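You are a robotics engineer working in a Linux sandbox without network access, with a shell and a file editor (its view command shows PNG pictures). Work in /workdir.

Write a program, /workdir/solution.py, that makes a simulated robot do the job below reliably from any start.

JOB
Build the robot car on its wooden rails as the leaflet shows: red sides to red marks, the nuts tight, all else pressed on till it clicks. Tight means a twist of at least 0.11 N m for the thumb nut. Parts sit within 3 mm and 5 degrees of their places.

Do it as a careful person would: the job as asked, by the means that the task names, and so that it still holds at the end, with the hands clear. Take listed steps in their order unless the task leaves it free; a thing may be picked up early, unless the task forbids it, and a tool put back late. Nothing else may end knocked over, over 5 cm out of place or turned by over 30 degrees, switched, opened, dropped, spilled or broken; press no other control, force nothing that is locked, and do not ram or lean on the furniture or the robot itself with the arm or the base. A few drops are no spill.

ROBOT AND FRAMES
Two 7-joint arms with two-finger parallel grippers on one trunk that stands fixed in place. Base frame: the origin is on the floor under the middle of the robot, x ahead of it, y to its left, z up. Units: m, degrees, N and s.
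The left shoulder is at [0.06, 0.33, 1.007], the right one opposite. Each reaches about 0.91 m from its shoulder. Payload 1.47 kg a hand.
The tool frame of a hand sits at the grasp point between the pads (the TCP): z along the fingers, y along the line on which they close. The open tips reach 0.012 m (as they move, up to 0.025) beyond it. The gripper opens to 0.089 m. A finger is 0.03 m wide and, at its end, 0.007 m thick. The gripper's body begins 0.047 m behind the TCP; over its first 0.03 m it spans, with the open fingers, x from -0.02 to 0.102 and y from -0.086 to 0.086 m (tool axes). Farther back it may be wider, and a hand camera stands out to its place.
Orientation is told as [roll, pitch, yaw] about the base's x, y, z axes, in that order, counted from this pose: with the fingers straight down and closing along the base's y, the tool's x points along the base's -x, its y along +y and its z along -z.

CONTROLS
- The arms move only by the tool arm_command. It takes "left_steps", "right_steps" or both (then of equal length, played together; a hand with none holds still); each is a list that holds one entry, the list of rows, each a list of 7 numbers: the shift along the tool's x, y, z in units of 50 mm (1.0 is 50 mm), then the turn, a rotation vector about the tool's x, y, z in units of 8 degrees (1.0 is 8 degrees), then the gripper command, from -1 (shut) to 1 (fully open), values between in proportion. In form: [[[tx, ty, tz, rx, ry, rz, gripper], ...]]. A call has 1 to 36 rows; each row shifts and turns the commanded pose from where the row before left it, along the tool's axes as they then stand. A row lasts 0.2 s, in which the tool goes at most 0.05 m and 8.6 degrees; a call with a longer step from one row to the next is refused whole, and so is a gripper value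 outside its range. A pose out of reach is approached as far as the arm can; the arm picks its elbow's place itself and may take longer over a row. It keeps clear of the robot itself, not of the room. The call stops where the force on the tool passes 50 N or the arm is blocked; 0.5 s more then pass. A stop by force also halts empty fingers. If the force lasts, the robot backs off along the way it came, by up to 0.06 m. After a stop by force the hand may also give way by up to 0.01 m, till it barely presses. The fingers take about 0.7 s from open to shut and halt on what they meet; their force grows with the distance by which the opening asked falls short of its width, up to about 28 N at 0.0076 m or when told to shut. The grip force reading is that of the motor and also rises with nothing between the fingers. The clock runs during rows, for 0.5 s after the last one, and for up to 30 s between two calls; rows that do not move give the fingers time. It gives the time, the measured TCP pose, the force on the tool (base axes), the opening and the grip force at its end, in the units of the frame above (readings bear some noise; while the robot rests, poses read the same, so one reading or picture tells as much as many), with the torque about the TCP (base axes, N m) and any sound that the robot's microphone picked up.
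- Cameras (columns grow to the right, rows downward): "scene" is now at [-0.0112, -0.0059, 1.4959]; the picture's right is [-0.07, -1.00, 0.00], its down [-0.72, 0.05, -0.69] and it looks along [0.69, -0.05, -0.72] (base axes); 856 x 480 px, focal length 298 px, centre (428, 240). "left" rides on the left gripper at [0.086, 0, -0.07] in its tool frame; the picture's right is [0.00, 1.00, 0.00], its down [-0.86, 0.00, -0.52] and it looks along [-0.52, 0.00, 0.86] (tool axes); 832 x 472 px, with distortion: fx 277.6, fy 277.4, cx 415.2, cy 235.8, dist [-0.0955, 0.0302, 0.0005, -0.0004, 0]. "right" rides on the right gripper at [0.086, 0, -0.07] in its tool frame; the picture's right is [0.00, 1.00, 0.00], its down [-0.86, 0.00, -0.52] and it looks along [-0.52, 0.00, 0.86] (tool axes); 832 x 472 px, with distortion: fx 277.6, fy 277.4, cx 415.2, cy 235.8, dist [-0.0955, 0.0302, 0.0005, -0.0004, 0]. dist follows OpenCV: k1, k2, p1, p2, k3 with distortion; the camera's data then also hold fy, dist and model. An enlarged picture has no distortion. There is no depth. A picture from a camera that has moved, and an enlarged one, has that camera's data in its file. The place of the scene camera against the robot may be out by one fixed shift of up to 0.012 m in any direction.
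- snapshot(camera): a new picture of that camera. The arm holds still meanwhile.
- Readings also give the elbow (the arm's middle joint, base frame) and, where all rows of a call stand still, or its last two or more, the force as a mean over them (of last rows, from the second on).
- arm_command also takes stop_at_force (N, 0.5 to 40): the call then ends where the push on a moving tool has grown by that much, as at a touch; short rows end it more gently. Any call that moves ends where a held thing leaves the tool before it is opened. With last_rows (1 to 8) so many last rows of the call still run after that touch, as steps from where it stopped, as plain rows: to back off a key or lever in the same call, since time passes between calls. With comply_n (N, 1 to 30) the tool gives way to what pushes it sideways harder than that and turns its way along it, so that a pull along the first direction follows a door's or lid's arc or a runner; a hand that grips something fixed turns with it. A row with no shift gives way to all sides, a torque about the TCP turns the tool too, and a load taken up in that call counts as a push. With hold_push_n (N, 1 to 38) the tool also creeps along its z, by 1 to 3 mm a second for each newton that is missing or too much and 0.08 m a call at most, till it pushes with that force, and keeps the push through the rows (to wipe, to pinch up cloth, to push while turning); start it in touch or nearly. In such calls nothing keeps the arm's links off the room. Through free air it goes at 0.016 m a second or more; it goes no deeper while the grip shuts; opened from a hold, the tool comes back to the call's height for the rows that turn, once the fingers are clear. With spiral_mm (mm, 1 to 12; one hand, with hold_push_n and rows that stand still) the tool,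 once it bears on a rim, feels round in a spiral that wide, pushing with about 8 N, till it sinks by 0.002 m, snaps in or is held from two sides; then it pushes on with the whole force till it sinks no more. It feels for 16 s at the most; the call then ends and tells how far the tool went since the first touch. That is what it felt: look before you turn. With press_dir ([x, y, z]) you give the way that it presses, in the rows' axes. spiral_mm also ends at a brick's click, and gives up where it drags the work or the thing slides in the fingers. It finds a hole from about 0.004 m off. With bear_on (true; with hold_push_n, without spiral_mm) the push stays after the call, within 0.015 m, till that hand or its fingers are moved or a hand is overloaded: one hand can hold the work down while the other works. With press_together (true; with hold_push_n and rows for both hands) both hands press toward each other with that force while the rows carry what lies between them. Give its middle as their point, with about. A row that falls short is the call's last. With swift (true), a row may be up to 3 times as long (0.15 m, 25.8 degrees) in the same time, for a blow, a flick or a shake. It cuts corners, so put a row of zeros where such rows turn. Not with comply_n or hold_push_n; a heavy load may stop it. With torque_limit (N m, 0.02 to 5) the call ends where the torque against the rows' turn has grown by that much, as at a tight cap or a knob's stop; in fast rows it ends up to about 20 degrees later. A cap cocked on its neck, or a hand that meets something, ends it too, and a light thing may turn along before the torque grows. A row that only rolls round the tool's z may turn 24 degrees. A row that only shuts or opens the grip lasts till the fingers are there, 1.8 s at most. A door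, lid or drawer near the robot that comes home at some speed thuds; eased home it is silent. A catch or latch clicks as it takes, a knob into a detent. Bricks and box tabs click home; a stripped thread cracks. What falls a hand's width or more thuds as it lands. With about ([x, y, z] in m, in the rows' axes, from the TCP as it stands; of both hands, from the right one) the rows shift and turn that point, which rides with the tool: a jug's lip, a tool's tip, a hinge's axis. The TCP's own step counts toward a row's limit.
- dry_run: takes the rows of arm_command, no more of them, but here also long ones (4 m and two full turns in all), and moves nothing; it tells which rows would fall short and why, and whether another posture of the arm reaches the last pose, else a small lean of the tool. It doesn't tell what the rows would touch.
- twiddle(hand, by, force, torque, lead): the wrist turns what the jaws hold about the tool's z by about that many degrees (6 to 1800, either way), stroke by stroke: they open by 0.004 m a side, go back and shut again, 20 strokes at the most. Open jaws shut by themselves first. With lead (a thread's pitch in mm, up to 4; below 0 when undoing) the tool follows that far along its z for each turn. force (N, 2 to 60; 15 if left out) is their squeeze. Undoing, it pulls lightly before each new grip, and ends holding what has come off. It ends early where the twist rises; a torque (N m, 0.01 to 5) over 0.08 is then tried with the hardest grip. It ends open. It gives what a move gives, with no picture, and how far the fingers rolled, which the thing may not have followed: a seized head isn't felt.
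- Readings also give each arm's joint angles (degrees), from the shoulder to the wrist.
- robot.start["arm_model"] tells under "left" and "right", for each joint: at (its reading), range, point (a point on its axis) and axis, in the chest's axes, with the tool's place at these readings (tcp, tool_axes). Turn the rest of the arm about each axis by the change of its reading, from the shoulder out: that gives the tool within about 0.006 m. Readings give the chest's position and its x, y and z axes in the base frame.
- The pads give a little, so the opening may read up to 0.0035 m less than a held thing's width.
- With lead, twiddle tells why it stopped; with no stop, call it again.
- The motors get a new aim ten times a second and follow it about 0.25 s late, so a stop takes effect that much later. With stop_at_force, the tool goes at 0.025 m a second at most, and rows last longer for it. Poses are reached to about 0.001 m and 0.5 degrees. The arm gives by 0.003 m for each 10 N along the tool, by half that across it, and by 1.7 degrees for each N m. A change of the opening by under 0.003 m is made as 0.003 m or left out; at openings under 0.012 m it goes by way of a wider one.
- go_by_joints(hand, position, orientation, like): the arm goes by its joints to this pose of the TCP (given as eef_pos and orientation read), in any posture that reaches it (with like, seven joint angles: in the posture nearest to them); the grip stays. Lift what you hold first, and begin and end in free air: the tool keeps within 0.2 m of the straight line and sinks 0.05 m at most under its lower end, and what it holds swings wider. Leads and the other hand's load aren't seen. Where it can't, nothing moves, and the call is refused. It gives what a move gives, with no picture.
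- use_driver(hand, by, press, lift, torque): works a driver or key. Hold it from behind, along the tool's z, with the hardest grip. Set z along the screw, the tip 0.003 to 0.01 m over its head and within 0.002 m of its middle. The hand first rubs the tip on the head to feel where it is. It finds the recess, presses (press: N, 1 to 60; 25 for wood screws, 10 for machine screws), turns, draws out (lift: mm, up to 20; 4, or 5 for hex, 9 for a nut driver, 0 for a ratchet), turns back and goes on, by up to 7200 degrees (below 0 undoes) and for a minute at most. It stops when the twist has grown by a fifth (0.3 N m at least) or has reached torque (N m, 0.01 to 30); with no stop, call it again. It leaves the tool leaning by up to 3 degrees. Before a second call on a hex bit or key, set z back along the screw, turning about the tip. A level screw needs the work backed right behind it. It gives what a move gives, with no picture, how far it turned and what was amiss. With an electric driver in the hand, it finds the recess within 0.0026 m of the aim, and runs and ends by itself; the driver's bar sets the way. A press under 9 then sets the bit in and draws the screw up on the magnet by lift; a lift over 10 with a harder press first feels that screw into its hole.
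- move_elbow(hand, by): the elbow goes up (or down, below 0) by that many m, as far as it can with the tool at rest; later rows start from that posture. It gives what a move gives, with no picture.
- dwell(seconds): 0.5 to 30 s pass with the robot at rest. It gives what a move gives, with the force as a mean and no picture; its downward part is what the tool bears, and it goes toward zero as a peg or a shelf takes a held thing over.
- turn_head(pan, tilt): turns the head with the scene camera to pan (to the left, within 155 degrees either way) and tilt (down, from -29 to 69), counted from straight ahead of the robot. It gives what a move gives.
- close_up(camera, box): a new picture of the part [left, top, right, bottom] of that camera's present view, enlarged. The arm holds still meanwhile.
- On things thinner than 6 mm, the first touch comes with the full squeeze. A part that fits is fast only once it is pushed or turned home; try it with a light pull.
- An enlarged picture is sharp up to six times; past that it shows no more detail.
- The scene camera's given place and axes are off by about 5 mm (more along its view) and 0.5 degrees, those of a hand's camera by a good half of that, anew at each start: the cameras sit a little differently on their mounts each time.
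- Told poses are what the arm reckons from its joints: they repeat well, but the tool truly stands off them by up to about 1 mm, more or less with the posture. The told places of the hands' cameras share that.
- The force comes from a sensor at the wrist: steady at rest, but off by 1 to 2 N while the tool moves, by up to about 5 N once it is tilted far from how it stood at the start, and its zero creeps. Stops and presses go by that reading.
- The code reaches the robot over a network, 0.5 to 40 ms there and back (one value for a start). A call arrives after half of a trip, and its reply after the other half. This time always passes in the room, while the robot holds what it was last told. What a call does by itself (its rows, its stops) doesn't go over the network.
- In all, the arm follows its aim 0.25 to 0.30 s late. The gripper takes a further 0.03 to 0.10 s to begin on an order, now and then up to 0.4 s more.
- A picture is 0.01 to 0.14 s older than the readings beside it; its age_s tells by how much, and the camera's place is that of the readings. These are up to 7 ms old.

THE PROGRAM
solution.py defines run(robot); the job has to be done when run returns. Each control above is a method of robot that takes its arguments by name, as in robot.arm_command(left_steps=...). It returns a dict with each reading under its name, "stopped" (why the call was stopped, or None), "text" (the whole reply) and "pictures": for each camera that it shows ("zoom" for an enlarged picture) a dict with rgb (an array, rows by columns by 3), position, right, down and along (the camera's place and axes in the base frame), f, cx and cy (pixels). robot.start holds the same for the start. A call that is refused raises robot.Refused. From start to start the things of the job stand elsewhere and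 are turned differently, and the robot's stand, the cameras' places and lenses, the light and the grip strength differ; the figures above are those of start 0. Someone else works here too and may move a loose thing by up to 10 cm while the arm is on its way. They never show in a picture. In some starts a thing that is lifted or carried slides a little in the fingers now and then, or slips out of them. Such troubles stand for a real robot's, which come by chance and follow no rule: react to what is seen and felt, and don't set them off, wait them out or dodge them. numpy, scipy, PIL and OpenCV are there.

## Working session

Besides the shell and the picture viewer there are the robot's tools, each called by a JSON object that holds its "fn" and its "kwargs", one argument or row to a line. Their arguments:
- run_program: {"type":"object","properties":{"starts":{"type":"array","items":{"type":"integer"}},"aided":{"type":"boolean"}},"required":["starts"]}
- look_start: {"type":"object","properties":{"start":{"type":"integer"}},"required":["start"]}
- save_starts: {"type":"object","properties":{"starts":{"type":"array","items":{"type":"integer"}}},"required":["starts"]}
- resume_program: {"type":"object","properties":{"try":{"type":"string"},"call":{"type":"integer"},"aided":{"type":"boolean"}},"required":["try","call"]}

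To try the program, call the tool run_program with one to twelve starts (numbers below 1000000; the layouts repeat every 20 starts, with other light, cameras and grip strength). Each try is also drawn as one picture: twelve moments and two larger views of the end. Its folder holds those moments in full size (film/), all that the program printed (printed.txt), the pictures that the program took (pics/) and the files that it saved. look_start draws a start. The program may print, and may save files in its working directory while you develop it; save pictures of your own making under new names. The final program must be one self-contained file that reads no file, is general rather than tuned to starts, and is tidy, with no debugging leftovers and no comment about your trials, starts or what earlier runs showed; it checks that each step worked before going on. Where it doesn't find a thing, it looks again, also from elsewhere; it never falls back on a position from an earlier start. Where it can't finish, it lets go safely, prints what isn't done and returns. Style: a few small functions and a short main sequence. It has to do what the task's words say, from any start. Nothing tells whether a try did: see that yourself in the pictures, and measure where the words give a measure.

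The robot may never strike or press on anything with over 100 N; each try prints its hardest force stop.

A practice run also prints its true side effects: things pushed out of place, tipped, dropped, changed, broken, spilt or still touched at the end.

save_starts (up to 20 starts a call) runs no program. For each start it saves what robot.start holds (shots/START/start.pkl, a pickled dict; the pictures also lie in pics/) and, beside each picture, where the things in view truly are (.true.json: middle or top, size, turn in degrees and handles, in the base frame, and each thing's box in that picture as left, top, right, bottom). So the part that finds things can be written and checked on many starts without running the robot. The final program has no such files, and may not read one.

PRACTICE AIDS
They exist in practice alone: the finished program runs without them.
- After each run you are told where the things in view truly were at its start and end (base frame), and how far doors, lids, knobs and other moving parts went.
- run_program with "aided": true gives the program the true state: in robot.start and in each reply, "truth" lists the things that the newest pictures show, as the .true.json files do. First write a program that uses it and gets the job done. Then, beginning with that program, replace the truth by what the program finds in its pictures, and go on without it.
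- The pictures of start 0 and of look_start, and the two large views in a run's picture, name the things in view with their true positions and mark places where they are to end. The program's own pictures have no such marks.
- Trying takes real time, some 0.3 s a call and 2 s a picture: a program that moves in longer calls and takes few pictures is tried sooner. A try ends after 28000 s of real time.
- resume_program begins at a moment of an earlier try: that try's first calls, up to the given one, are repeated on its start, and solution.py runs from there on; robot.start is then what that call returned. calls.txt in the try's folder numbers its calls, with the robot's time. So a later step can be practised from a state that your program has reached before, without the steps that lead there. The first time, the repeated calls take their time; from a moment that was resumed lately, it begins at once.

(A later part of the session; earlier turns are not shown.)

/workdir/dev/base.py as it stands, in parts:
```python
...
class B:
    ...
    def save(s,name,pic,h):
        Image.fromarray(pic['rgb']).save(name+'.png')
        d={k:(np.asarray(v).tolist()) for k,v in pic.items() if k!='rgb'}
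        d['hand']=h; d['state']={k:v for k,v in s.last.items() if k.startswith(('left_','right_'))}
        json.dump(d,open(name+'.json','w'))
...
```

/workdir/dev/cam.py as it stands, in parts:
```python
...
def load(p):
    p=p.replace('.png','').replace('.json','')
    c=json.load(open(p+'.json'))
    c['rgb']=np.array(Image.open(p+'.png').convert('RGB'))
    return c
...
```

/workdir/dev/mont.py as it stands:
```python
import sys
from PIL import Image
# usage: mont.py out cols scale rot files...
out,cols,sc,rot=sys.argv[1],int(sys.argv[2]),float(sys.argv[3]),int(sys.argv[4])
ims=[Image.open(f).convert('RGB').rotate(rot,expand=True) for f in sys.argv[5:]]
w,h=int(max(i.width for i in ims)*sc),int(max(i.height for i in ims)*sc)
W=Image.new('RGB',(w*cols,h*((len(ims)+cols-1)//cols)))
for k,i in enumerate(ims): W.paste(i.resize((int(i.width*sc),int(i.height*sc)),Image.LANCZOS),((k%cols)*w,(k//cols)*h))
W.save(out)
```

View /tmp/m.png

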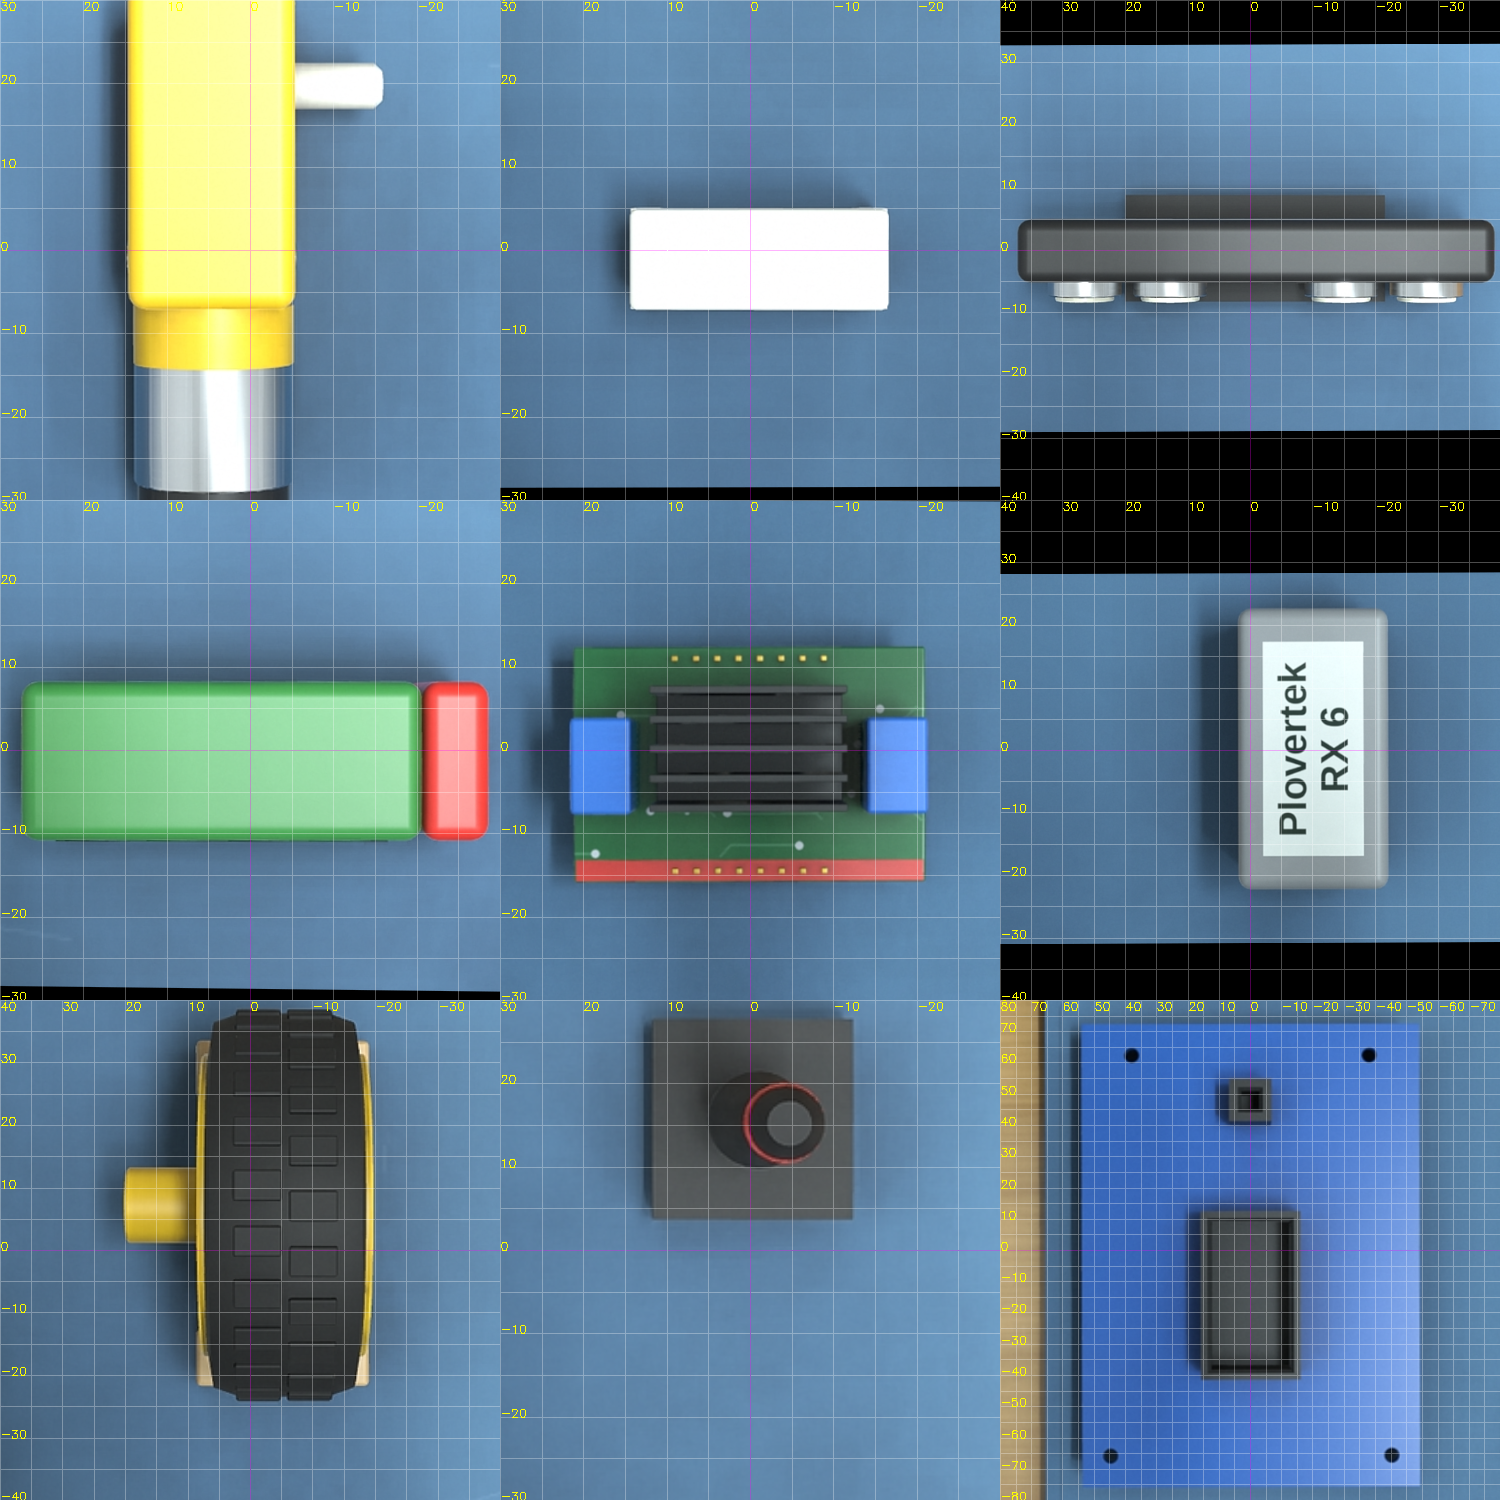

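```bash
cd /workdir; mkdir -p src; cat > src/geom.py <<'EOF'
import itertools

import cv2
import numpy as np
from scipy.spatial import ConvexHull
from scipy.spatial.transform import Rotation

# ---------------------------------------------------------------- poses (mm, degrees)


def shift(x=0.0, y=0.0, z=0.0):
    pose = np.eye(4)
    pose[:3, 3] = x, y, z
    return pose


def turn(x=0.0, y=0.0, z=0.0):
    """The pose turned by this rotation vector."""
    pose = np.eye(4)
    pose[:3, :3] = Rotation.from_rotvec([x, y, z], degrees=True).as_matrix()
    return pose


def inv(pose):
    return np.linalg.inv(pose)


def place(pose, points):
    return np.asarray(points, float) @ pose[:3, :3].T + pose[:3, 3]


def twist(pose):
    """A pose as six numbers: its shift and its rotation vector."""
    return np.r_[pose[:3, 3], Rotation.from_matrix(pose[:3, :3]).as_rotvec(degrees=True)]


def untwist(six):
    return shift(*six[:3]) @ turn(*six[3:])


def heading(pose):
    return np.degrees(np.arctan2(pose[1, 0], pose[0, 0]))


def unit(vectors):
    return vectors / (np.linalg.norm(vectors, axis=-1, keepdims=True) + 1e-12)


# ---------------------------------------------------------------- shapes


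class Solid:
    """A convex piece of a thing: the hull of some points, grown by a fillet."""

    def __init__(self, points, colour, fillet=0.0):
        self.points, self.colour, self.fillet = np.array(points, float), colour, fillet
        self.planes = np.unique(ConvexHull(self.points).equations.round(5), axis=0)
        self.planes[:, 3] -= fillet

    def depth(self, eye, rays):
        """How far each ray from the eye goes till it meets the solid."""
        slope = rays @ self.planes[:, :3].T + 1e-12
        far = -(self.planes[:, :3] @ eye + self.planes[:, 3]) / slope
        enter = np.where(slope < 0, far, 0).max(axis=1)
        leave = np.where(slope > 0, far, np.inf).min(axis=1)
        return np.where(enter < leave, enter, np.inf)

    def outline(self, eye, step):
        """Points along the outline as seen from the eye, and their outward normals."""
        look = unit(self.points.mean(axis=0) - eye)
        across = unit(np.cross(look, [0.83, 0.41, 0.37]))
        rays = self.points - eye
        flat = rays @ np.c_[across, np.cross(look, across)] / (rays @ look)[:, None]
        ring = cv2.convexHull(np.float32(flat * 1000), returnPoints=False)[:, 0]
        start, side = self.points[ring], self.points[np.roll(ring, -1)] - self.points[ring]
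        normal = np.cross(side, unit(start - eye))
        length = np.linalg.norm(normal, axis=1)
        ends = np.cumsum(length)
        at = np.arange(step / 2, ends[-1], step)
        k = np.searchsorted(ends, at)
        part = 1 - (ends[k] - at) / length[k]
        self.dev = ring[k], np.roll(ring, -1)[k], part
        return start[k] + side[k] * part[:, None] + unit(normal[k]) * self.fillet, unit(normal[k])


def box(colour, x, y, z, fillet=0.0):
    """A box over these spans; one number stands for a span about the middle."""
    spans = [(-s / 2, s / 2) if np.isscalar(s) else sorted(s) for s in (x, y, z)]
    corners = itertools.product(*[(low + fillet, high - fillet) for low, high in spans])
    return Solid(list(corners), colour, fillet)


def rod(colour, axis, centre, *rings):
    """A turned piece along an axis (0, 1, 2) through centre; each ring is (place, diameter)."""
    angle = np.linspace(0, 2 * np.pi, 24 if rings[0][1] < 25 else 48, endpoint=False)
    circle = np.c_[np.cos(angle), np.sin(angle)] / 2
    return Solid(np.vstack([np.insert(centre + circle * width, axis, at, axis=1)
                            for at, width in rings]), colour)
EOF
cat > dev/models.py <<'EOF'
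# parametric models (dev); P maps name->value with default
import sys; sys.path.insert(0,'src')
from geom import *
def chassis(P):
    S=[box('orange',P('L',182),P('W',110),(-P('t',3),0))]
    for s in(1,-1):
        S+=[box('black',(P('rw0',68),P('rw1',71.3)),(s*P('rwy0',27),s*P('rwy1',44.5)),(0,P('rwh',8)),.8),
            box('black',(P('iw0',54.7),P('iw1',66.7)),(s*P('iwy0',22.3),s*P('iwy1',25.3)),(0,P('iwh',8)),.8),
            box('black',(P('fs0',1.2),P('fs1',4.3)),(s*P('fsy0',28.7),s*P('fsy1',42.5)),(0,P('fsh',7)),.8)]
        for y in(P('ssa',21.3),P('ssb',49.6)):
            S+=[box('black',(P('ssx',38.5)-P('ssl',17)/2,P('ssx',38.5)+P('ssl',17)/2),(s*y-P('ssw',8)/2,s*y+P('ssw',8)/2),(0,P('ssh',9)))]
        for x,y in((P('srx',80),P('sry',38)),(P('sfx',-48),P('sfy',44.6))):
            S+=[rod('steel',2,(x,s*y),(0,P('sd',4)),(P('th0',40),P('sd',4))),rod('white',2,(x,s*y),(P('th0',40),P('sd',4)),(P('sh',50)-1,P('sd',4)),(P('sh',50),P('sd',4)-2))]
    S+=[box('black',(P('pk0',-30.7),P('pk1',-4.8)),P('pkw',63.4),(0,P('pkh',9))),
        box('black',(P('bh0',-42.2),P('bh1',-38.3)),P('hw',22.6),(0,P('hh',7))),
        box('red',(P('rh0',-67.7),P('rh1',-63.9)),P('hw',22.6),(0,P('hh',7))),
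        box('black',(P('hl0',-92),P('hl1',-78.3)),P('hlw',36),(0,P('hlh',9))),
        box('red',(P('rm0',-30.3),P('rm1',-5.2)),(-P('rmy',37.7),-31.7),(0,.2))]
    return S
def motor(P,s=-1):
    # origin under the gearbox middle
    L=P('gl',37);h=P('gh',22);w=P('gw',19);z=P('z',11)
    return [box('yellow',L,w,(0,h),P('r',1.5)),
        rod('yellow',0,(0,z),(-L/2,P('cd',19)),(-P('c1',26),P('cd',19))),
        rod('steel',0,(0,z),(-P('c1',26),P('kd',19)),(-P('c2',40.5),P('kd',19))),
        rod('black',0,(0,z),(-P('c2',40.5),P('pd',18)),(-P('c3',44.5),P('pd',18))),
        rod('white',1,(P('sx',7.5),P('sz',11)),(s*w/2,P('sd',5.4)),(s*(P('sy',20)-1),P('sd',5.4)),(s*P('sy',20),P('sd',5.4)-1.5))]
def strap(P):
    w=P('w',31);h=P('h',25);d=P('d',12)
    return [box('white',d,w,(h-P('t',3),h),P('r',.7))]+[box('white',P('ld',12),(s*P('lo',15.5),s*P('li',12.5)),(0,h-P('t',3))) for s in(1,-1)]
def pack(P):
    d=P('d',19);h=P('h',28);w=P('w',56);r=P('r',2)
    return [box('green',d,(P('g',-20.3),w/2),(0,h),r),box('red',d,(-w/2,P('rr',-20.7)),(0,h),r)]
def driver(P):
    z=P('z',9);d=P('d',28);w=P('w',42)
    return [box('green',d,w,(z-P('t',1.6),z)),box('red',(-d/2,P('rs',-11.5)),w,(z,z+.1)),
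      box('black',(P('h0',-5.3),P('h1',8.7)),P('hw',22),(z,P('h',25)))]+\
      [box('blue',(P('t0',-5.5),P('t1',5.5)),(s*P('ty0',13.5),s*P('ty1',20.5)),(z,P('th',18)),.5) for s in(1,-1)]+\
      [box(c,(s*12.7-1.25,s*12.7+1.25),20.3,(P('hz',5),z-1.6)) for c,s in(('red',-1),('black',1))]
def head(P):
    d=P('d',9)
    return [box('black',d,P('w',76),(P('z0',9),P('h',23)),P('r',1.5))]+[rod('white',0,(y,P('lz',16)),(-d/2,P('ld',10)),(-P('lx',7.5),P('ld',10))) for y in(P('y1',14),-P('y1',14),P('y2',27.5),-P('y2',27.5))]+[box('black',P('bd',17),P('bw',44),(-2,P('bh',6)))]
def module(P):
    h=P('h',20)
    return [box('grey',P('d',44),P('w',24),(0,h),P('r',2)),box('white',P('ld',34),P('lw',16),(h,h+.1))]
def spacer(P):
    h=P('h',36);d=P('d',12)
    return [rod('steel',2,(0,0),(0,d),(h-.3,d)),rod('white',2,(0,0),(h-.3,d),(h,d-.6)),rod('black',2,(0,0),(h,P('b',4.8)),(h+.05,P('b',4.8)))]
def nut(P):
    h=P('h',12);d=P('d',18.5)
    return [rod('yellow',2,(0,0),(0,d),(h,d)),rod('black',2,(0,0),(h,P('b',4.4)),(h+.05,P('b',4.4)))]
def deck(P):
    t=P('t',3)
    S=[box('blue',P('d',148),P('w',108),(0,t)),box('black',(P('m0',-39),P('m1',12)),P('mw',31),(t,P('mh',13))),
       box('black',(P('a0',41),P('a1',54)),P('aw',13),(t,P('ah',15)))]
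    return S+[rod('black',2,(x,s*y),(t,P('b',4.8)),(t+.05,P('b',4.8))) for s in(1,-1) for x,y in((P('rx',64),P('ry',38)),(P('fx',-64),P('fy',45)))]
def wheel(P):
    # axis along y, hub towards +y, origin at the tyre's middle
    D=P('D',62);w=P('w',26);R=P('R',49)
    return [rod('black',1,(0,0),(-w/2,P('De',52)),(-P('w2',24)/2,P('D2',58)),(-P('w3',16)/2,D),(P('w3',16)/2,D),(P('w2',24)/2,P('D2',58)),(w/2,P('De',52))),
       rod('yellow',1,(0,0),(w/2,R),(P('rw',14),R)),rod('yellow',1,(0,0),(-w/2,R),(-P('rw',14),R)),
       rod('brass',1,(0,0),(w/2,P('hd',12)),(P('hl',25.5),P('hd',12)))]
def ant(P):
    # origin at the shoulder that sits on the holder
    return [box('grey',P('bw',24),P('bw',24),(-P('bh',12),0)),rod('black',2,(0,0),(0,P('d0',10.5)),(P('z1',14),P('d0',10.5)),(P('z2',19),P('d1',8))),
       rod('black',2,(0,0),(P('z2',19),P('d1',8)),(P('r0',63),P('d2',7))),rod('red',2,(0,0),(P('r0',63),P('d3',7.2)),(P('r1',67),P('d3',7.2))),
       rod('black',2,(0,0),(P('r1',67),P('d2',7)),(P('z4',71),P('d2',7)),(P('h',75),P('d5',4)))]
EOF
cat > dev/measure.py <<'EOF'
import sys,glob,json,pickle; sys.path[:0]=['dev','src']
from geom import *
import cam, models
from PIL import Image
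np.set_printoptions(precision=2,suppress=True,linewidth=200)
class V:
    def __init__(s,f):
        c=cam.load(f); s.name=f; s.hand=c['hand']; s.f,s.c=c['f'],np.array([c['cx'],c['cy']]); s.rgb=c['rgb']; s.state=c['state']
        s.im=cv2.GaussianBlur(c['rgb'].astype(np.float32),(0,0),1.0)
        s.T0=np.eye(4); s.T0[:3,:3]=Rotation.from_matrix(np.array([c['right'],c['down'],c['along']]).T).as_matrix(); s.T0[:3,3]=np.array(c['position'])*1000
        s.key=(s.hand,)+tuple(np.round(s.T0[:3,3]/3))
    def pix(s,T,X):
        q=place(inv(T),X); return q[...,:2]/q[...,2:]*s.f+s.c-0.5
def measure(v,T,S,pose,w):
    """T camera pose; returns per-sample (solid,i,j,t,m,X,s)"""
    C=inv(pose)@T; eye=C[:3,3]; px=np.linalg.norm(eye)/v.f
    out=[]
    for k,so in enumerate(S):
        if so.colour=='steel': continue
        X,m=so.outline(eye,max(6*px,0.8))
        if not len(X): continue
        d=np.linalg.norm(X-eye,axis=1); ok=np.ones(len(X),bool)
        for off in(-.5,.5):
            rays=unit(X+m*off-eye)
            Dm=np.array([o.depth(eye,rays) if o is not so else d*np.inf for o in S])
            ok&=Dm.min(0)>d-.6-so.fillet*.5
        behind=np.array([o.colour for o in S]+['none'])[np.where(np.isfinite(Dm.min(0)),Dm.argmin(0),len(S))]
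        ok&=behind!=so.colour
        out+=[(k,i,j,t,*mm,*x) for i,j,t,mm,x,o in zip(*so.dev,m,X,ok) if o]
    M=np.array(out); m=M[:,4:7]; X=M[:,7:10]
    n=int(2*w/px)+3; s=np.arange(-n,n+1)*px
    tg=unit(np.cross(m,X-eye))
    uv=v.pix(C,X[:,None,None]+m[:,None,None]*s[None,:,None,None]+tg[:,None,None]*(np.array([-2,0,2])*px)[None,None,:,None]).astype(np.float32)
    ins=((uv>2)&(uv<np.array(v.im.shape[1::-1])-3)).all((1,2,3))
    pr=cv2.remap(v.im,uv[...,0].reshape(len(X),-1),uv[...,1].reshape(len(X),-1),cv2.INTER_LINEAR).reshape(len(X),len(s),3,3).mean(2)
    g=np.linalg.norm(pr[:,2:]-pr[:,:-2],axis=2)/2; s=s[1:-1]
    peak=np.zeros_like(g); peak[:,1:-1]=np.where((g[:,1:-1]>=g[:,2:])&(g[:,1:-1]>g[:,:-2]),g[:,1:-1],0)
    k=(np.sqrt(peak)*np.exp(-s**2/2/w**2)).argmax(1).clip(1,len(s)-2); r=np.arange(len(X))
    a,b,c=g[r,k-1],g[r,k],g[r,k+1]
    off=s[k]+px*np.clip(.5*(a-c)/(a-2*b+c-1e-9),-.5,.5)
    ok=ins&(b>4)
    return M[ok],off[ok],C
class Params(dict):
    def __call__(s,k,d): return s.setdefault(k,float(d))
def draw(v,T,S,pose,w=.4):
    M,off,C=measure(v,T,S,pose,w); im=v.rgb.copy()
    for (u,vv),o in zip(v.pix(C,M[:,7:10]),off): cv2.circle(im,(int(round(u)),int(round(vv))),1,(255,0,255) if abs(o)<.25 else (255,0,0),-1)
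    return im
def solve(items,HE,PV,ws,fixed={},dims=True,he=True):
    """items: list of dict(model,P,pose,views,prior)"""
    for w in ws:
        idx={}
        def slot(k,n=1):
            if k not in idx: idx[k]=(sum(b for a,b in idx.values()),n)
            return idx[k][0]
        rows=[]
        for n,it in enumerate(items):
            P=it['P']; S=it['fn'](P); dS={}
            if dims:
                for k in list(P):
                    if k in it.get('fix',()): continue
                    Q=Params(P); Q[k]+=.01; dS[k]=it['fn'](Q)
            for v in it['views']:
                T=v.T0@untwist(HE[v.hand])@untwist(PV.setdefault(v.key,np.zeros(6)))
                M,off,C=measure(v,T,S,it['pose'],w)
                if len(M)<5: continue
                m=M[:,4:7]; X=M[:,7:10]; J={}
                J[('pose',n)]=np.c_[m,np.radians(np.cross(X,m))]
                mc=m@C[:3,:3]; Xc=place(inv(C),X); Jc=-np.c_[mc,np.radians(np.cross(Xc,mc))]
                J[('pv',v.key)]=Jc
                if he: J[('he',v.hand)]=Jc
                def pts(S):
                    V_=np.vstack([o.points for o in S]); b=np.cumsum([0]+[len(o.points) for o in S])[M[:,0].astype(int)]
                    return ((V_[b+M[:,1].astype(int)]*(1-M[:,3:4])+V_[b+M[:,2].astype(int)]*M[:,3:4])*m).sum(1)+np.array([o.fillet for o in S])[M[:,0].astype(int)]
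                p0=pts(S)
                for k,S2 in dS.items(): J[('dim',id(P),k)]=((pts(S2)-p0)/.01)[:,None]
                wt=1/(1+(off/(w*.4))**2)/.3**2
                rows.append((J,off,wt))
                for k,j in J.items(): slot(k,j.shape[1])
        N=sum(b for a,b in idx.values()); H=np.zeros((N,N)); g=np.zeros(N)
        for J,off,wt in rows:
            cols=np.concatenate([np.arange(idx[k][0],sum(idx[k])) for k in J]); A=np.hstack(list(J.values()))
            H[np.ix_(cols,cols)]+=A.T@(A*wt[:,None]); g[cols]+=A.T@(off*wt)
        def prior(k,val,sig):
            if k in idx:
                c=np.arange(idx[k][0],sum(idx[k])); H[c,c]+=1/np.array(sig,float)**2; g[c]-=val/np.array(sig,float)**2
        for k in PV: prior(('pv',k),PV[k],[.4,.4,.4,.05,.05,.05])
        for k in HE: prior(('he',k),HE[k],[4,4,4,.4,.4,.4])
        for n,it in enumerate(items):
            prior(('pose',n),twist(inv(it['prior'])@it['pose']),it['sig'])
            for k in it['P']: prior(('dim',id(it['P']),k),np.array([it['P'][k]-it['P0'][k]]),[1.5])
        x=np.linalg.solve(H+1e-6*np.eye(N),g); get=lambda k:x[idx[k][0]:sum(idx[k])]
        for k in idx:
            if k[0]=='pv': PV[k[1]]=PV[k[1]]+get(k)
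            if k[0]=='he': HE[k[1]]=HE[k[1]]+get(k)
            if k[0]=='pose': items[k[1]]['pose']=items[k[1]]['pose']@untwist(get(k))
            if k[0]=='dim': next(it['P'] for it in items if id(it['P'])==k[1])[k[2]]+=get(k)[0]
        print(w,'median',np.median(np.abs(np.concatenate([r[1] for r in rows]))).round(3),HE)
def item(fn,P,pose,views,sig,fix=()):
    fn(P); return dict(fn=fn,P=P,P0=dict(P),pose=pose,prior=pose.copy(),views=views,sig=sig,fix=fix)
if __name__=='__main__':
    D='runs/005_start0/'
    vs=lambda pat:[V(f) for f in sorted(glob.glob(D+pat+'.png'))]
    c=json.load(open(D+'calib.json')); HE={h:np.r_[np.array(x[:3])*1000,np.degrees(x[3:])] for h,x in c.items()}; PV={}
    HE['right'][1:3]+=[1.0,-2.6]
    K=[.4,.4,.2,.05,.05,.3]; F=[5,5,.2,.05,.05,2]; Pm=Params(); Pw=Params()
    I=dict(chassis=item(models.chassis,Params(),shift(717,-55,784),vs('ch*'),[3,3,3,.03,.03,1]),
      motorR=item(models.motor,Pm,shift(619,-190,751),vs('motorR?'),[2,2,.2,3,.3,2],('gh',)),
      motorL=item(lambda P:models.motor(P,1),Pm,shift(619,80,751),vs('motorL?'),[2,2,.2,3,.3,2],('gh',)),
      strap=item(models.strap,Params(),shift(587,-260,751),vs('strapR?'),K),
      pack=item(models.pack,Params(),shift(652,-270,751),vs('pack?'),K),
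      driver=item(models.driver,Params(),shift(652,160,751),vs('driver?'),K),
      head=item(models.head,Params(),shift(587,-355,753),vs('head?'),[1,.4,.2,.3,.3,.3]),
      module=item(models.module,Params(),shift(610,240,751),vs('module?'),F),
      spacer=item(models.spacer,Params(),shift(712,-240,751),vs('spacer?'),K,('h',)),
      nut=item(models.nut,Params(),shift(697,-320,751),vs('nut?'),K,('h',)),
      deck=item(models.deck,Params(),shift(774,235,763),vs('deck?'),K,('t',)),
      wheelR=item(models.wheel,Pw,shift(807,-210,782),vs('wheelR?'),[3,3,2,.3,.3,2]),
      wheelL=item(models.wheel,Pw,shift(807,100,782)@turn(z=180),vs('wheelL?'),[3,3,2,.3,.3,2]),
      ant=item(models.ant,Params(),shift(817,-345,763),vs('ant?'),[3,3,1,.5,.5,2]))
    L=list(I.values())
    solve(L,HE,PV,[2,1.5,1],dims=False)
    solve(L,HE,PV,[1.2,1,.8,.6,.5,.4,.3,.3])
    for n,it in I.items(): print(n,twist(it['pose']),' '.join(f'{k}={v:.2f}' for k,v in it['P'].items()))
    print(np.std(list(PV.values()),axis=0))
    for n,it in I.items():
        for v in it['views']: Image.fromarray(draw(v,v.T0@untwist(HE[v.hand])@untwist(PV[v.key]),it['fn'](it['P']),it['pose'])).save('/tmp/o_'+v.name.split('/')[-1])
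    pickle.dump((HE,PV,{n:(dict(it['P']),it['pose']) for n,it in I.items()}),open('dev/fit005.pkl','wb'))
EOF
time python3 dev/measure.py
```

```text
2 median 0.959 {'right': array([ -1.64,  -0.68, -10.48,   0.17,   0.01,   0.05]), 'left': array([ 1.87,  1.68,  1.2 ,  0.3 ,  0.04, -0.1 ])}
1.5 median 0.398 {'right': array([ -2.51,  -0.82, -10.32,   0.18,   0.21,  -0.  ]), 'left': array([ 1.91,  1.23,  1.27,  0.24,  0.03, -0.16])}
1 median 0.25 {'right': array([-2.5 , -1.25, -9.72,  0.11,  0.21,  0.03]), 'left': array([ 1.83,  0.92,  1.41,  0.19,  0.05, -0.11])}
1.2 median 0.199 {'right': array([-1.78, -2.63, -8.58, -0.19,  0.04,  0.02]), 'left': array([ 1.39,  0.27,  0.6 ,  0.01,  0.16, -0.06])}
1 median 0.074 {'right': array([-1.6 , -2.77, -8.41, -0.2 , -0.01,  0.01]), 'left': array([ 1.23,  0.38,  0.52,  0.04,  0.19, -0.06])}
0.8 median 0.046 {'right': array([-1.61, -2.62, -7.71, -0.16, -0.01, -0.01]), 'left': array([ 1.14,  0.48,  1.14,  0.07,  0.22, -0.07])}
0.6 median 0.039 {'right': array([-1.63, -2.61, -8.09, -0.15,  0.  , -0.01]), 'left': array([ 1.07,  0.45,  0.78,  0.07,  0.23, -0.06])}
0.5 median 0.034 {'right': array([-1.61, -2.57, -6.62, -0.14, -0.  ,  0.01]), 'left': array([ 1.07,  0.51,  2.2 ,  0.08,  0.23, -0.05])}
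0.4 median 0.031 {'right': array([-1.61, -2.63, -7.44, -0.15, -0.  ,  0.01]), 'left': array([ 1.04,  0.51,  1.42,  0.08,  0.24, -0.04])}
0.3 median 0.03 {'right': array([-1.59, -2.64, -6.64, -0.15, -0.  ,  0.02]), 'left': array([ 0.98,  0.52,  2.16,  0.08,  0.25, -0.02])}
0.3 median 0.029 {'right': array([-1.58, -2.7 , -7.37, -0.15, -0.01,  0.02]), 'left': array([ 0.96,  0.51,  1.47,  0.08,  0.25, -0.01])}
chassis [715.75 -55.43 782.81  -0.01   0.07   0.11] L=182.90 W=110.67 t=0.25 rw0=68.92 rw1=71.90 rwy0=26.25 rwy1=44.21 rwh=8.12 iw0=55.48 iw1=67.46 iwy0=22.29 iwy1=25.23 iwh=8.11 fs0=1.69 fs1=4.64 fsy0=28.25 fsy1=42.21 fsh=8.13 ssa=21.24 ssb=49.23 ssx=39.32 ssl=17.10 ssw=8.07 ssh=9.09 srx=81.61 sry=38.25 sfx=-47.26 sfy=45.28 sd=4.04 th0=38.63 sh=50.25 pk0=-29.94 pk1=-4.16 pkw=63.07 pkh=11.10 bh0=-41.61 bh1=-37.60 hw=22.35 hh=8.55 rh0=-66.98 rh1=-62.97 hl0=-91.56 hl1=-77.95 hlw=36.24 hlh=9.12 rm0=-29.71 rm1=-4.37 rmy=37.80
motorR [ 618.16 -190.6   751.02    0.02    0.12    0.18] gl=36.99 gh=22.00 gw=19.07 z=11.04 r=1.64 cd=19.15 c1=25.55 kd=19.00 c2=39.55 pd=17.76 c3=44.72 sx=7.55 sz=10.99 sd=5.42 sy=20.08
motorL [618.52  80.16 751.     0.29   0.13   0.17] gl=36.99 gh=22.00 gw=19.07 z=11.04 r=1.64 cd=19.15 c1=25.55 kd=19.00 c2=39.55 pd=17.76 c3=44.72 sx=7.55 sz=10.99 sd=5.42 sy=20.08
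strap [ 586.07 -260.72  751.     -0.     -0.01    0.09] w=31.05 h=24.53 d=12.07 t=3.70 r=1.07 ld=12.17 lo=15.51 li=12.44
pack [ 651.83 -270.27  751.08   -0.     -0.02    0.1 ] d=17.75 h=27.49 w=56.72 r=3.11 g=-20.62 rr=-19.48
driver [651.31 160.21 751.01   0.     0.01   0.15] z=9.31 d=27.97 w=42.07 t=0.03 rs=-11.46 h0=-5.12 h1=8.94 hw=22.02 h=24.47 t0=-5.61 t1=5.40 ty0=14.10 ty1=20.58 th=18.56 hz=5.08
head [ 587.21 -355.01  752.9    -0.05    0.49    0.06] d=12.04 w=77.21 z0=10.18 h=18.10 r=3.20 y1=14.06 y2=27.16 lz=15.38 ld=9.59 lx=6.90 bd=15.08 bw=43.86 bh=3.77
module [610.6  240.1  750.94   0.01   0.02   0.14] h=21.16 d=45.09 w=24.10 r=2.13 ld=34.08 lw=16.03
spacer [ 711.54 -239.93  750.95   -0.     -0.      0.  ] h=36.00 d=11.93 b=4.63
nut [ 695.81 -320.37  750.87    0.     -0.     -0.  ] h=12.00 d=17.92 b=4.67
deck [773.15 234.96 763.04   0.06   0.04   0.13] t=3.00 d=148.12 w=108.09 m0=-38.04 m1=11.86 mw=30.85 mh=13.47 a0=41.56 a1=54.80 aw=13.05 ah=13.49 rx=63.99 ry=38.00 fx=-64.34 fy=45.02 b=4.38
wheelR [ 806.94 -210.33  780.72   -0.1     0.01    0.05] D=62.43 w=24.74 R=48.25 De=51.15 w2=22.40 D2=58.03 w3=14.01 rw=12.83 hd=11.99 hl=24.99
wheelL [ 807.43   99.91  780.79    0.01   -0.09 -179.9 ] D=62.43 w=24.74 R=48.25 De=51.15 w2=22.40 D2=58.03 w3=14.01 rw=12.83 hd=11.99 hl=24.99
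ant [ 815.4  -345.45  761.37   -0.04    0.11    0.06] bw=24.10 bh=11.17 d0=11.04 z1=15.06 z2=19.02 d1=8.53 r0=64.03 d2=6.98 d3=7.32 r1=68.36 z4=71.66 h=75.02 d5=4.23
[0.27 0.28 0.15 0.02 0.02 0.01]
real	1m5.098s
user	1m5.230s
sys	0m1.204s
```

```bash
cd /tmp; python3 /workdir/dev/mont.py /tmp/m.png 3 0.75 0 o_head1.png o_head3.png o_pack3.png o_pack1.png o_driver3.png o_wheelR2.png o_ant1.png o_chR2_0.png o_nut3.png
```

```text
(no output)
```

View /tmp/m.png

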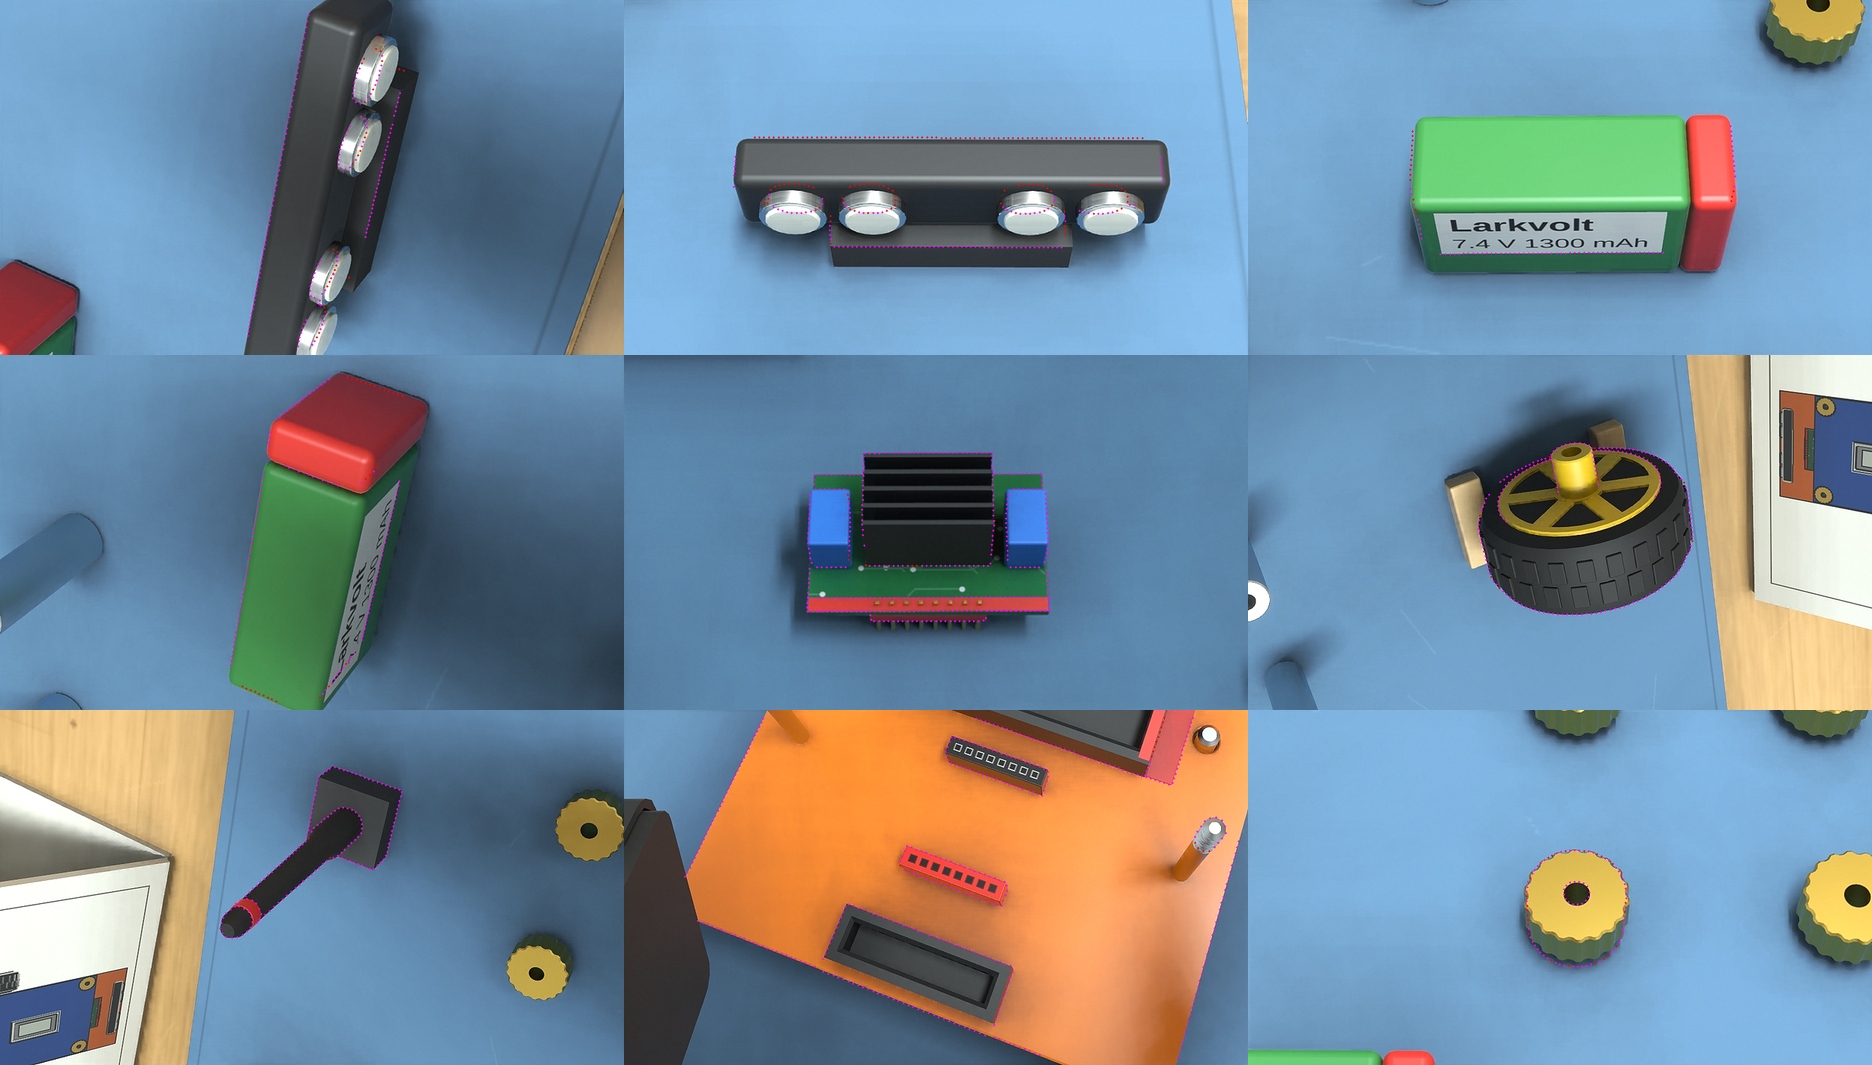

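```bash
cd /workdir; python3 - <<'EOF'
s=open('dev/measure.py').read()
s=s.replace("HE['right'][1:3]+=[1.0,-2.6]","HE={'right':np.array([-1.6,-2.65,-7,-.15,0,0]),'left':np.array([1,.5,1.8,.08,.24,-.03])}")
s=s.replace("item(models.chassis,Params(),shift(717,-55,784),vs('ch*'),[3,3,3,.03,.03,1])","item(models.chassis,Params(t=.2,srx=81,sfx=-47,sfy=45,pkh=11,hh=8.5,rw0=68.5,rw1=71.5,ssx=39,ssa=21,ssb=49,pk0=-29.8,pk1=-4.2,bh0=-41.3,bh1=-37.3,rh0=-66.7,rh1=-62.7,hl0=-91,hl1=-77.4),shift(715.8,-55.4,784),vs('ch*'),[3,3,3,.03,.03,1],('W','t'))")
s=s.replace("shift(619,-190,751)","shift(618.3,-190.4,751)").replace("shift(807,-210,782)","shift(807,-210,781)").replace("shift(817,-345,763)","shift(815.5,-345,762)").replace("[2,1.5,1],dims=False","[1.5,1],dims=False")
s=s.replace("vs('pack?'),K)","vs('pack?'),K,('h',))")
open('dev/measure.py','w').write(s)
EOF
python3 dev/measure.py | tail -19; cd /tmp;  python3 /workdir/dev/mont.py /tmp/m.png 3 0.6 0 o_head1.png o_head3.png o_pack3.png
```

```text
0.5 median 0.031 {'right': array([-1.65, -2.99, -5.72, -0.17,  0.  ,  0.01]), 'left': array([ 0.97,  0.4 ,  3.  ,  0.06,  0.25, -0.04])}
0.4 median 0.03 {'right': array([-1.64, -2.98, -5.74, -0.16, -0.  ,  0.01]), 'left': array([ 0.95,  0.39,  2.97,  0.06,  0.25, -0.03])}
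0.3 median 0.029 {'right': array([-1.63, -2.98, -5.77, -0.16, -0.  ,  0.01]), 'left': array([ 0.91,  0.41,  2.94,  0.07,  0.26, -0.03])}
0.3 median 0.029 {'right': array([-1.62, -3.  , -5.77, -0.17, -0.01,  0.02]), 'left': array([ 0.9 ,  0.38,  2.95,  0.06,  0.26, -0.02])}
chassis [715.92 -55.36 782.67  -0.02   0.07   0.11] t=0.20 srx=81.12 sfx=-46.97 sfy=45.03 pkh=11.03 hh=8.49 rw0=68.50 rw1=71.47 ssx=39.09 ssa=21.12 ssb=48.93 pk0=-29.76 pk1=-4.13 bh0=-41.35 bh1=-37.37 rh0=-66.57 rh1=-62.59 hl0=-91.01 hl1=-77.47 L=181.79 W=110.00 rwy0=26.10 rwy1=43.95 rwh=8.07 iw0=55.15 iw1=67.06 iwy0=22.16 iwy1=25.08 iwh=8.06 fs0=1.68 fs1=4.62 fsy0=28.08 fsy1=41.96 fsh=8.07 ssl=17.00 ssw=8.02 ssh=9.03 sry=38.02 sd=4.02 th0=39.11 sh=49.96 pkw=62.70 hw=22.23 hlw=36.03 hlh=9.04 rm0=-29.53 rm1=-4.34 rmy=37.58
motorR [ 618.25 -190.61  750.97    0.      0.13    0.18] gl=36.80 gh=22.00 gw=18.95 z=11.04 r=1.73 cd=19.03 c1=25.36 kd=19.00 c2=39.28 pd=17.64 c3=44.41 sx=7.51 sz=10.98 sd=5.39 sy=19.95
motorL [618.47  80.2  750.99   0.28   0.13   0.17] gl=36.80 gh=22.00 gw=18.95 z=11.04 r=1.73 cd=19.03 c1=25.36 kd=19.00 c2=39.28 pd=17.64 c3=44.41 sx=7.51 sz=10.98 sd=5.39 sy=19.95
strap [ 586.23 -260.7   750.98   -0.     -0.01    0.09] w=30.85 h=24.22 d=11.99 t=3.35 r=0.85 ld=12.08 lo=15.43 li=12.36
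pack [ 651.71 -270.28  750.91   -0.     -0.03    0.1 ] d=17.59 h=28.00 w=56.61 r=3.30 g=-20.46 rr=-19.41
driver [651.37 160.21 751.     0.     0.01   0.15] z=9.20 d=27.80 w=41.82 t=0.03 rs=-11.39 h0=-5.09 h1=8.89 hw=21.89 h=24.26 t0=-5.58 t1=5.37 ty0=14.03 ty1=20.46 th=18.39 hz=5.24
head [ 587.96 -355.17  753.17   -0.09   -0.57    0.07] d=10.21 w=78.18 z0=7.48 h=16.51 r=2.93 y1=14.16 y2=27.24 lz=13.99 ld=9.34 lx=8.16 bd=18.22 bw=44.32 bh=4.99
module [610.65 240.11 750.94   0.01   0.02   0.15] h=21.02 d=44.81 w=23.96 r=2.12 ld=33.86 lw=15.93
spacer [ 710.93 -239.96  750.79    0.     -0.01    0.01] h=36.00 d=11.46 b=4.61
nut [ 695.94 -320.34  750.82    0.     -0.     -0.  ] h=12.00 d=17.79 b=4.64
deck [773.17 234.91 763.04   0.07   0.03   0.14] t=3.00 d=147.30 w=107.45 m0=-37.82 m1=11.83 mw=30.65 mh=13.60 a0=41.33 a1=54.70 aw=12.98 ah=13.14 rx=63.63 ry=37.78 fx=-63.98 fy=44.75 b=4.36
wheelR [ 807.17 -210.58  780.32    0.01    0.      0.08] D=62.15 w=25.86 R=47.94 De=50.24 w2=22.21 D2=57.83 w3=13.68 rw=13.57 hd=11.91 hl=24.95
wheelL [ 807.49   99.7   780.61    0.02   -0.12 -179.88] D=62.15 w=25.86 R=47.94 De=50.24 w2=22.21 D2=57.83 w3=13.68 rw=13.57 hd=11.91 hl=24.95
ant [ 815.59 -345.38  760.8    -0.06    0.12    0.06] bw=24.02 bh=11.09 d0=10.98 z1=15.50 z2=19.02 d1=8.49 r0=63.78 d2=6.96 d3=7.32 r1=68.15 z4=71.50 h=74.80 d5=4.15
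[0.26 0.33 0.17 0.03 0.02 0.01]
```

View /tmp/m.png

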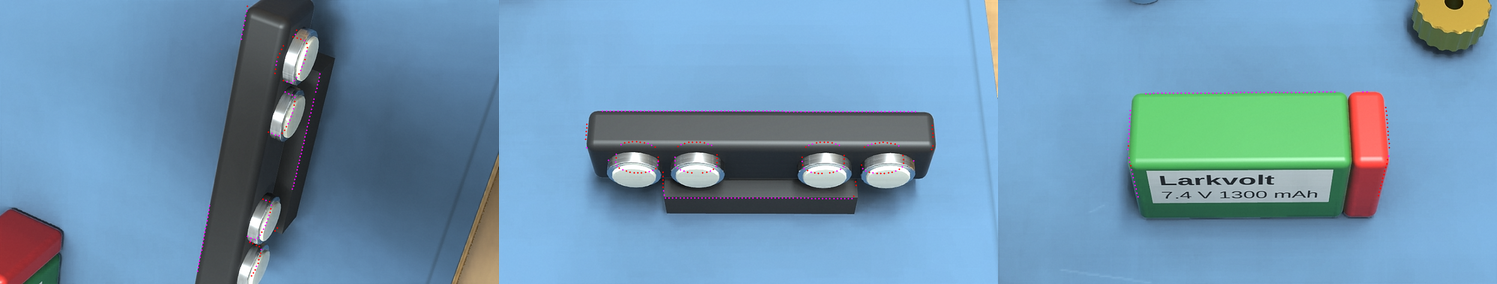

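```bash
cd /workdir; cat > /tmp/a.py <<'EOF'
import sys; sys.path[:0]=['dev','src']
from measure import *
import io,contextlib
HE,PV,F=pickle.load(open('dev/fit005.pkl','rb'))
D='runs/005_start0/'
for n,fn,p in(('pack',models.pack,shift(651.5,-270.3,749)),('motorR',models.motor,F['motorR'][1]),('strapR',models.strap,F['strap'][1]),('head',models.head,shift(586.5,-355.5,751))):
  for i in range(4):
    v=V(D+f'{n}{i}.png')
    it=item(fn,Params(F['motorR'][0]) if n=='motorR' else Params(),p,[v],[5,5,5,.1,.1,2])
    with contextlib.redirect_stdout(io.StringIO()): solve([it],dict(HE),{},[3,2,2,1,1,.5,.3,.3],dims=False,he=False)
    print(n,i,twist(it['pose']),PV[v.key],v.state['right_joint angles'],v.T0[:3,3])
EOF
python3 /tmp/a.py
```

```text
pack 0 [ 650.86 -270.28  750.1    -0.     -0.05    0.16] [-0.02 -0.12 -0.2  -0.01 -0.    0.01] [61.2, 18.3, -51.6, 130.5, 36.9, 10.7, -19.6] [ 656.6 -271.8  984.1]
pack 1 [ 651.73 -268.83  749.05   -0.05    0.01   -0.82] [ 0.12  0.12  0.08 -0.01  0.01  0.  ] [65.3, 21.3, -60.0, 128.8, 43.0, 20.0, 53.1] [ 590.5 -382.1  943.5]
pack 2 [ 650.67 -270.16  749.87   -0.01    0.      0.11] [ 0.28  0.25  0.16 -0.01  0.01 -0.01] [56.6, 15.8, -45.6, 129.9, 18.7, 15.0, -82.6] [ 590.1 -157.1  943.1]
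pack 3 [ 650.06 -270.56  751.04    0.01    0.07    0.04] [-0.47 -0.14 -0.08  0.01 -0.03  0.  ] [54.5, 35.2, -45.1, 153.9, 0.5, -57.4, 28.4] [ 544.3 -270.1  957.4]
motorR 0 [ 618.13 -190.34  751.07   -0.      0.13    0.23] [ 0.22 -0.09  0.05  0.01  0.01  0.01] [86.8, 17.0, -67.0, 138.0, 27.3, 8.3, -1.7] [ 608.3 -196.1  981.6]
motorR 1 [ 618.43 -190.81  750.98    0.01    0.13    0.19] [ 0.1   0.18  0.04 -0.01  0.01  0.  ] [91.2, 22.6, -74.5, 136.1, 43.4, 18.1, 63.2] [ 544.  -306.6  939.9]
motorR 2 [ 618.14 -190.23  750.84    0.01    0.14    0.18] [ 0.17  0.27  0.06 -0.02  0.01  0.  ] [63.3, 9.8, -44.1, 135.3, -7.8, 14.4, -51.7] [544.1 -82.3 940.8]
motorR 3 [ 618.31 -191.08  750.82    0.      0.12    0.11] [-0.37 -0.02 -0.06  0.   -0.03 -0.01] [72.7, 32.4, -41.5, 157.8, 22.0, -52.5, 24.0] [ 499.4 -194.4  954.9]
strapR 0 [ 586.09 -260.85  749.43   -0.     -0.01    0.04] [-0.11 -0.1   0.03  0.01 -0.01 -0.  ] [94.9, 9.3, -82.0, 145.3, 22.3, 4.5, -6.5] [ 590.6 -260.1  982. ]
strapR 1 [ 586.99 -259.39  748.5     0.02   -0.02    0.21] [ 0.14  0.05  0.04 -0.    0.01  0.  ] [97.2, 15.1, -87.0, 142.9, 40.5, 14.7, 55.7] [ 525.1 -372.8  941.7]
strapR 2 [ 586.55 -262.81  747.91   -0.02   -0.02    0.47] [ 0.38 -0.47 -0.03  0.03  0.02 -0.  ] [60.3, 1.5, -49.3, 142.9, -17.1, 12.1, -52.6] [ 524.7 -148.1  942. ]
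strapR 3 [ 586.31 -260.97  748.98   -0.02   -0.02   -0.01] [-0.21 -0.37 -0.03  0.02 -0.02  0.  ] [61.4, 31.3, -43.8, 165.0, 8.0, -62.9, 25.9] [ 480.5 -260.2  955.3]
head 0 [ 586.22 -355.61  763.63    0.     -0.07    0.08] [-0.42 -1.58  0.29  0.08 -0.03  0.  ] [99.1, 1.8, -98.9, 146.4, 23.3, 4.1, -22.3] [ 590.1 -354.8  984. ]
head 1 [ 583.72 -360.06  759.52   -0.      0.01    0.03] [ 0.54 -0.15  0.07  0.01  0.03 -0.  ] [86.2, 7.5, -89.4, 143.3, 35.8, 14.0, 45.1] [ 524.  -467.7  942.7]
head 2 [ 583.35 -351.44  758.93    0.      0.02    0.15] [-0.1   0.48  0.12 -0.03 -0.    0.  ] [53.8, -1.7, -54.3, 145.8, -5.0, 10.3, -76.2] [ 524.  -243.7  942.7]
head 3 [ 583.94 -355.96  755.6     0.      0.09    0.23] [-0.38  0.98 -0.46 -0.08 -0.03 -0.  ] [40.8, 35.6, -50.5, 164.3, -16.7, -73.4, 26.5] [ 479.9 -355.8  957.1]
```

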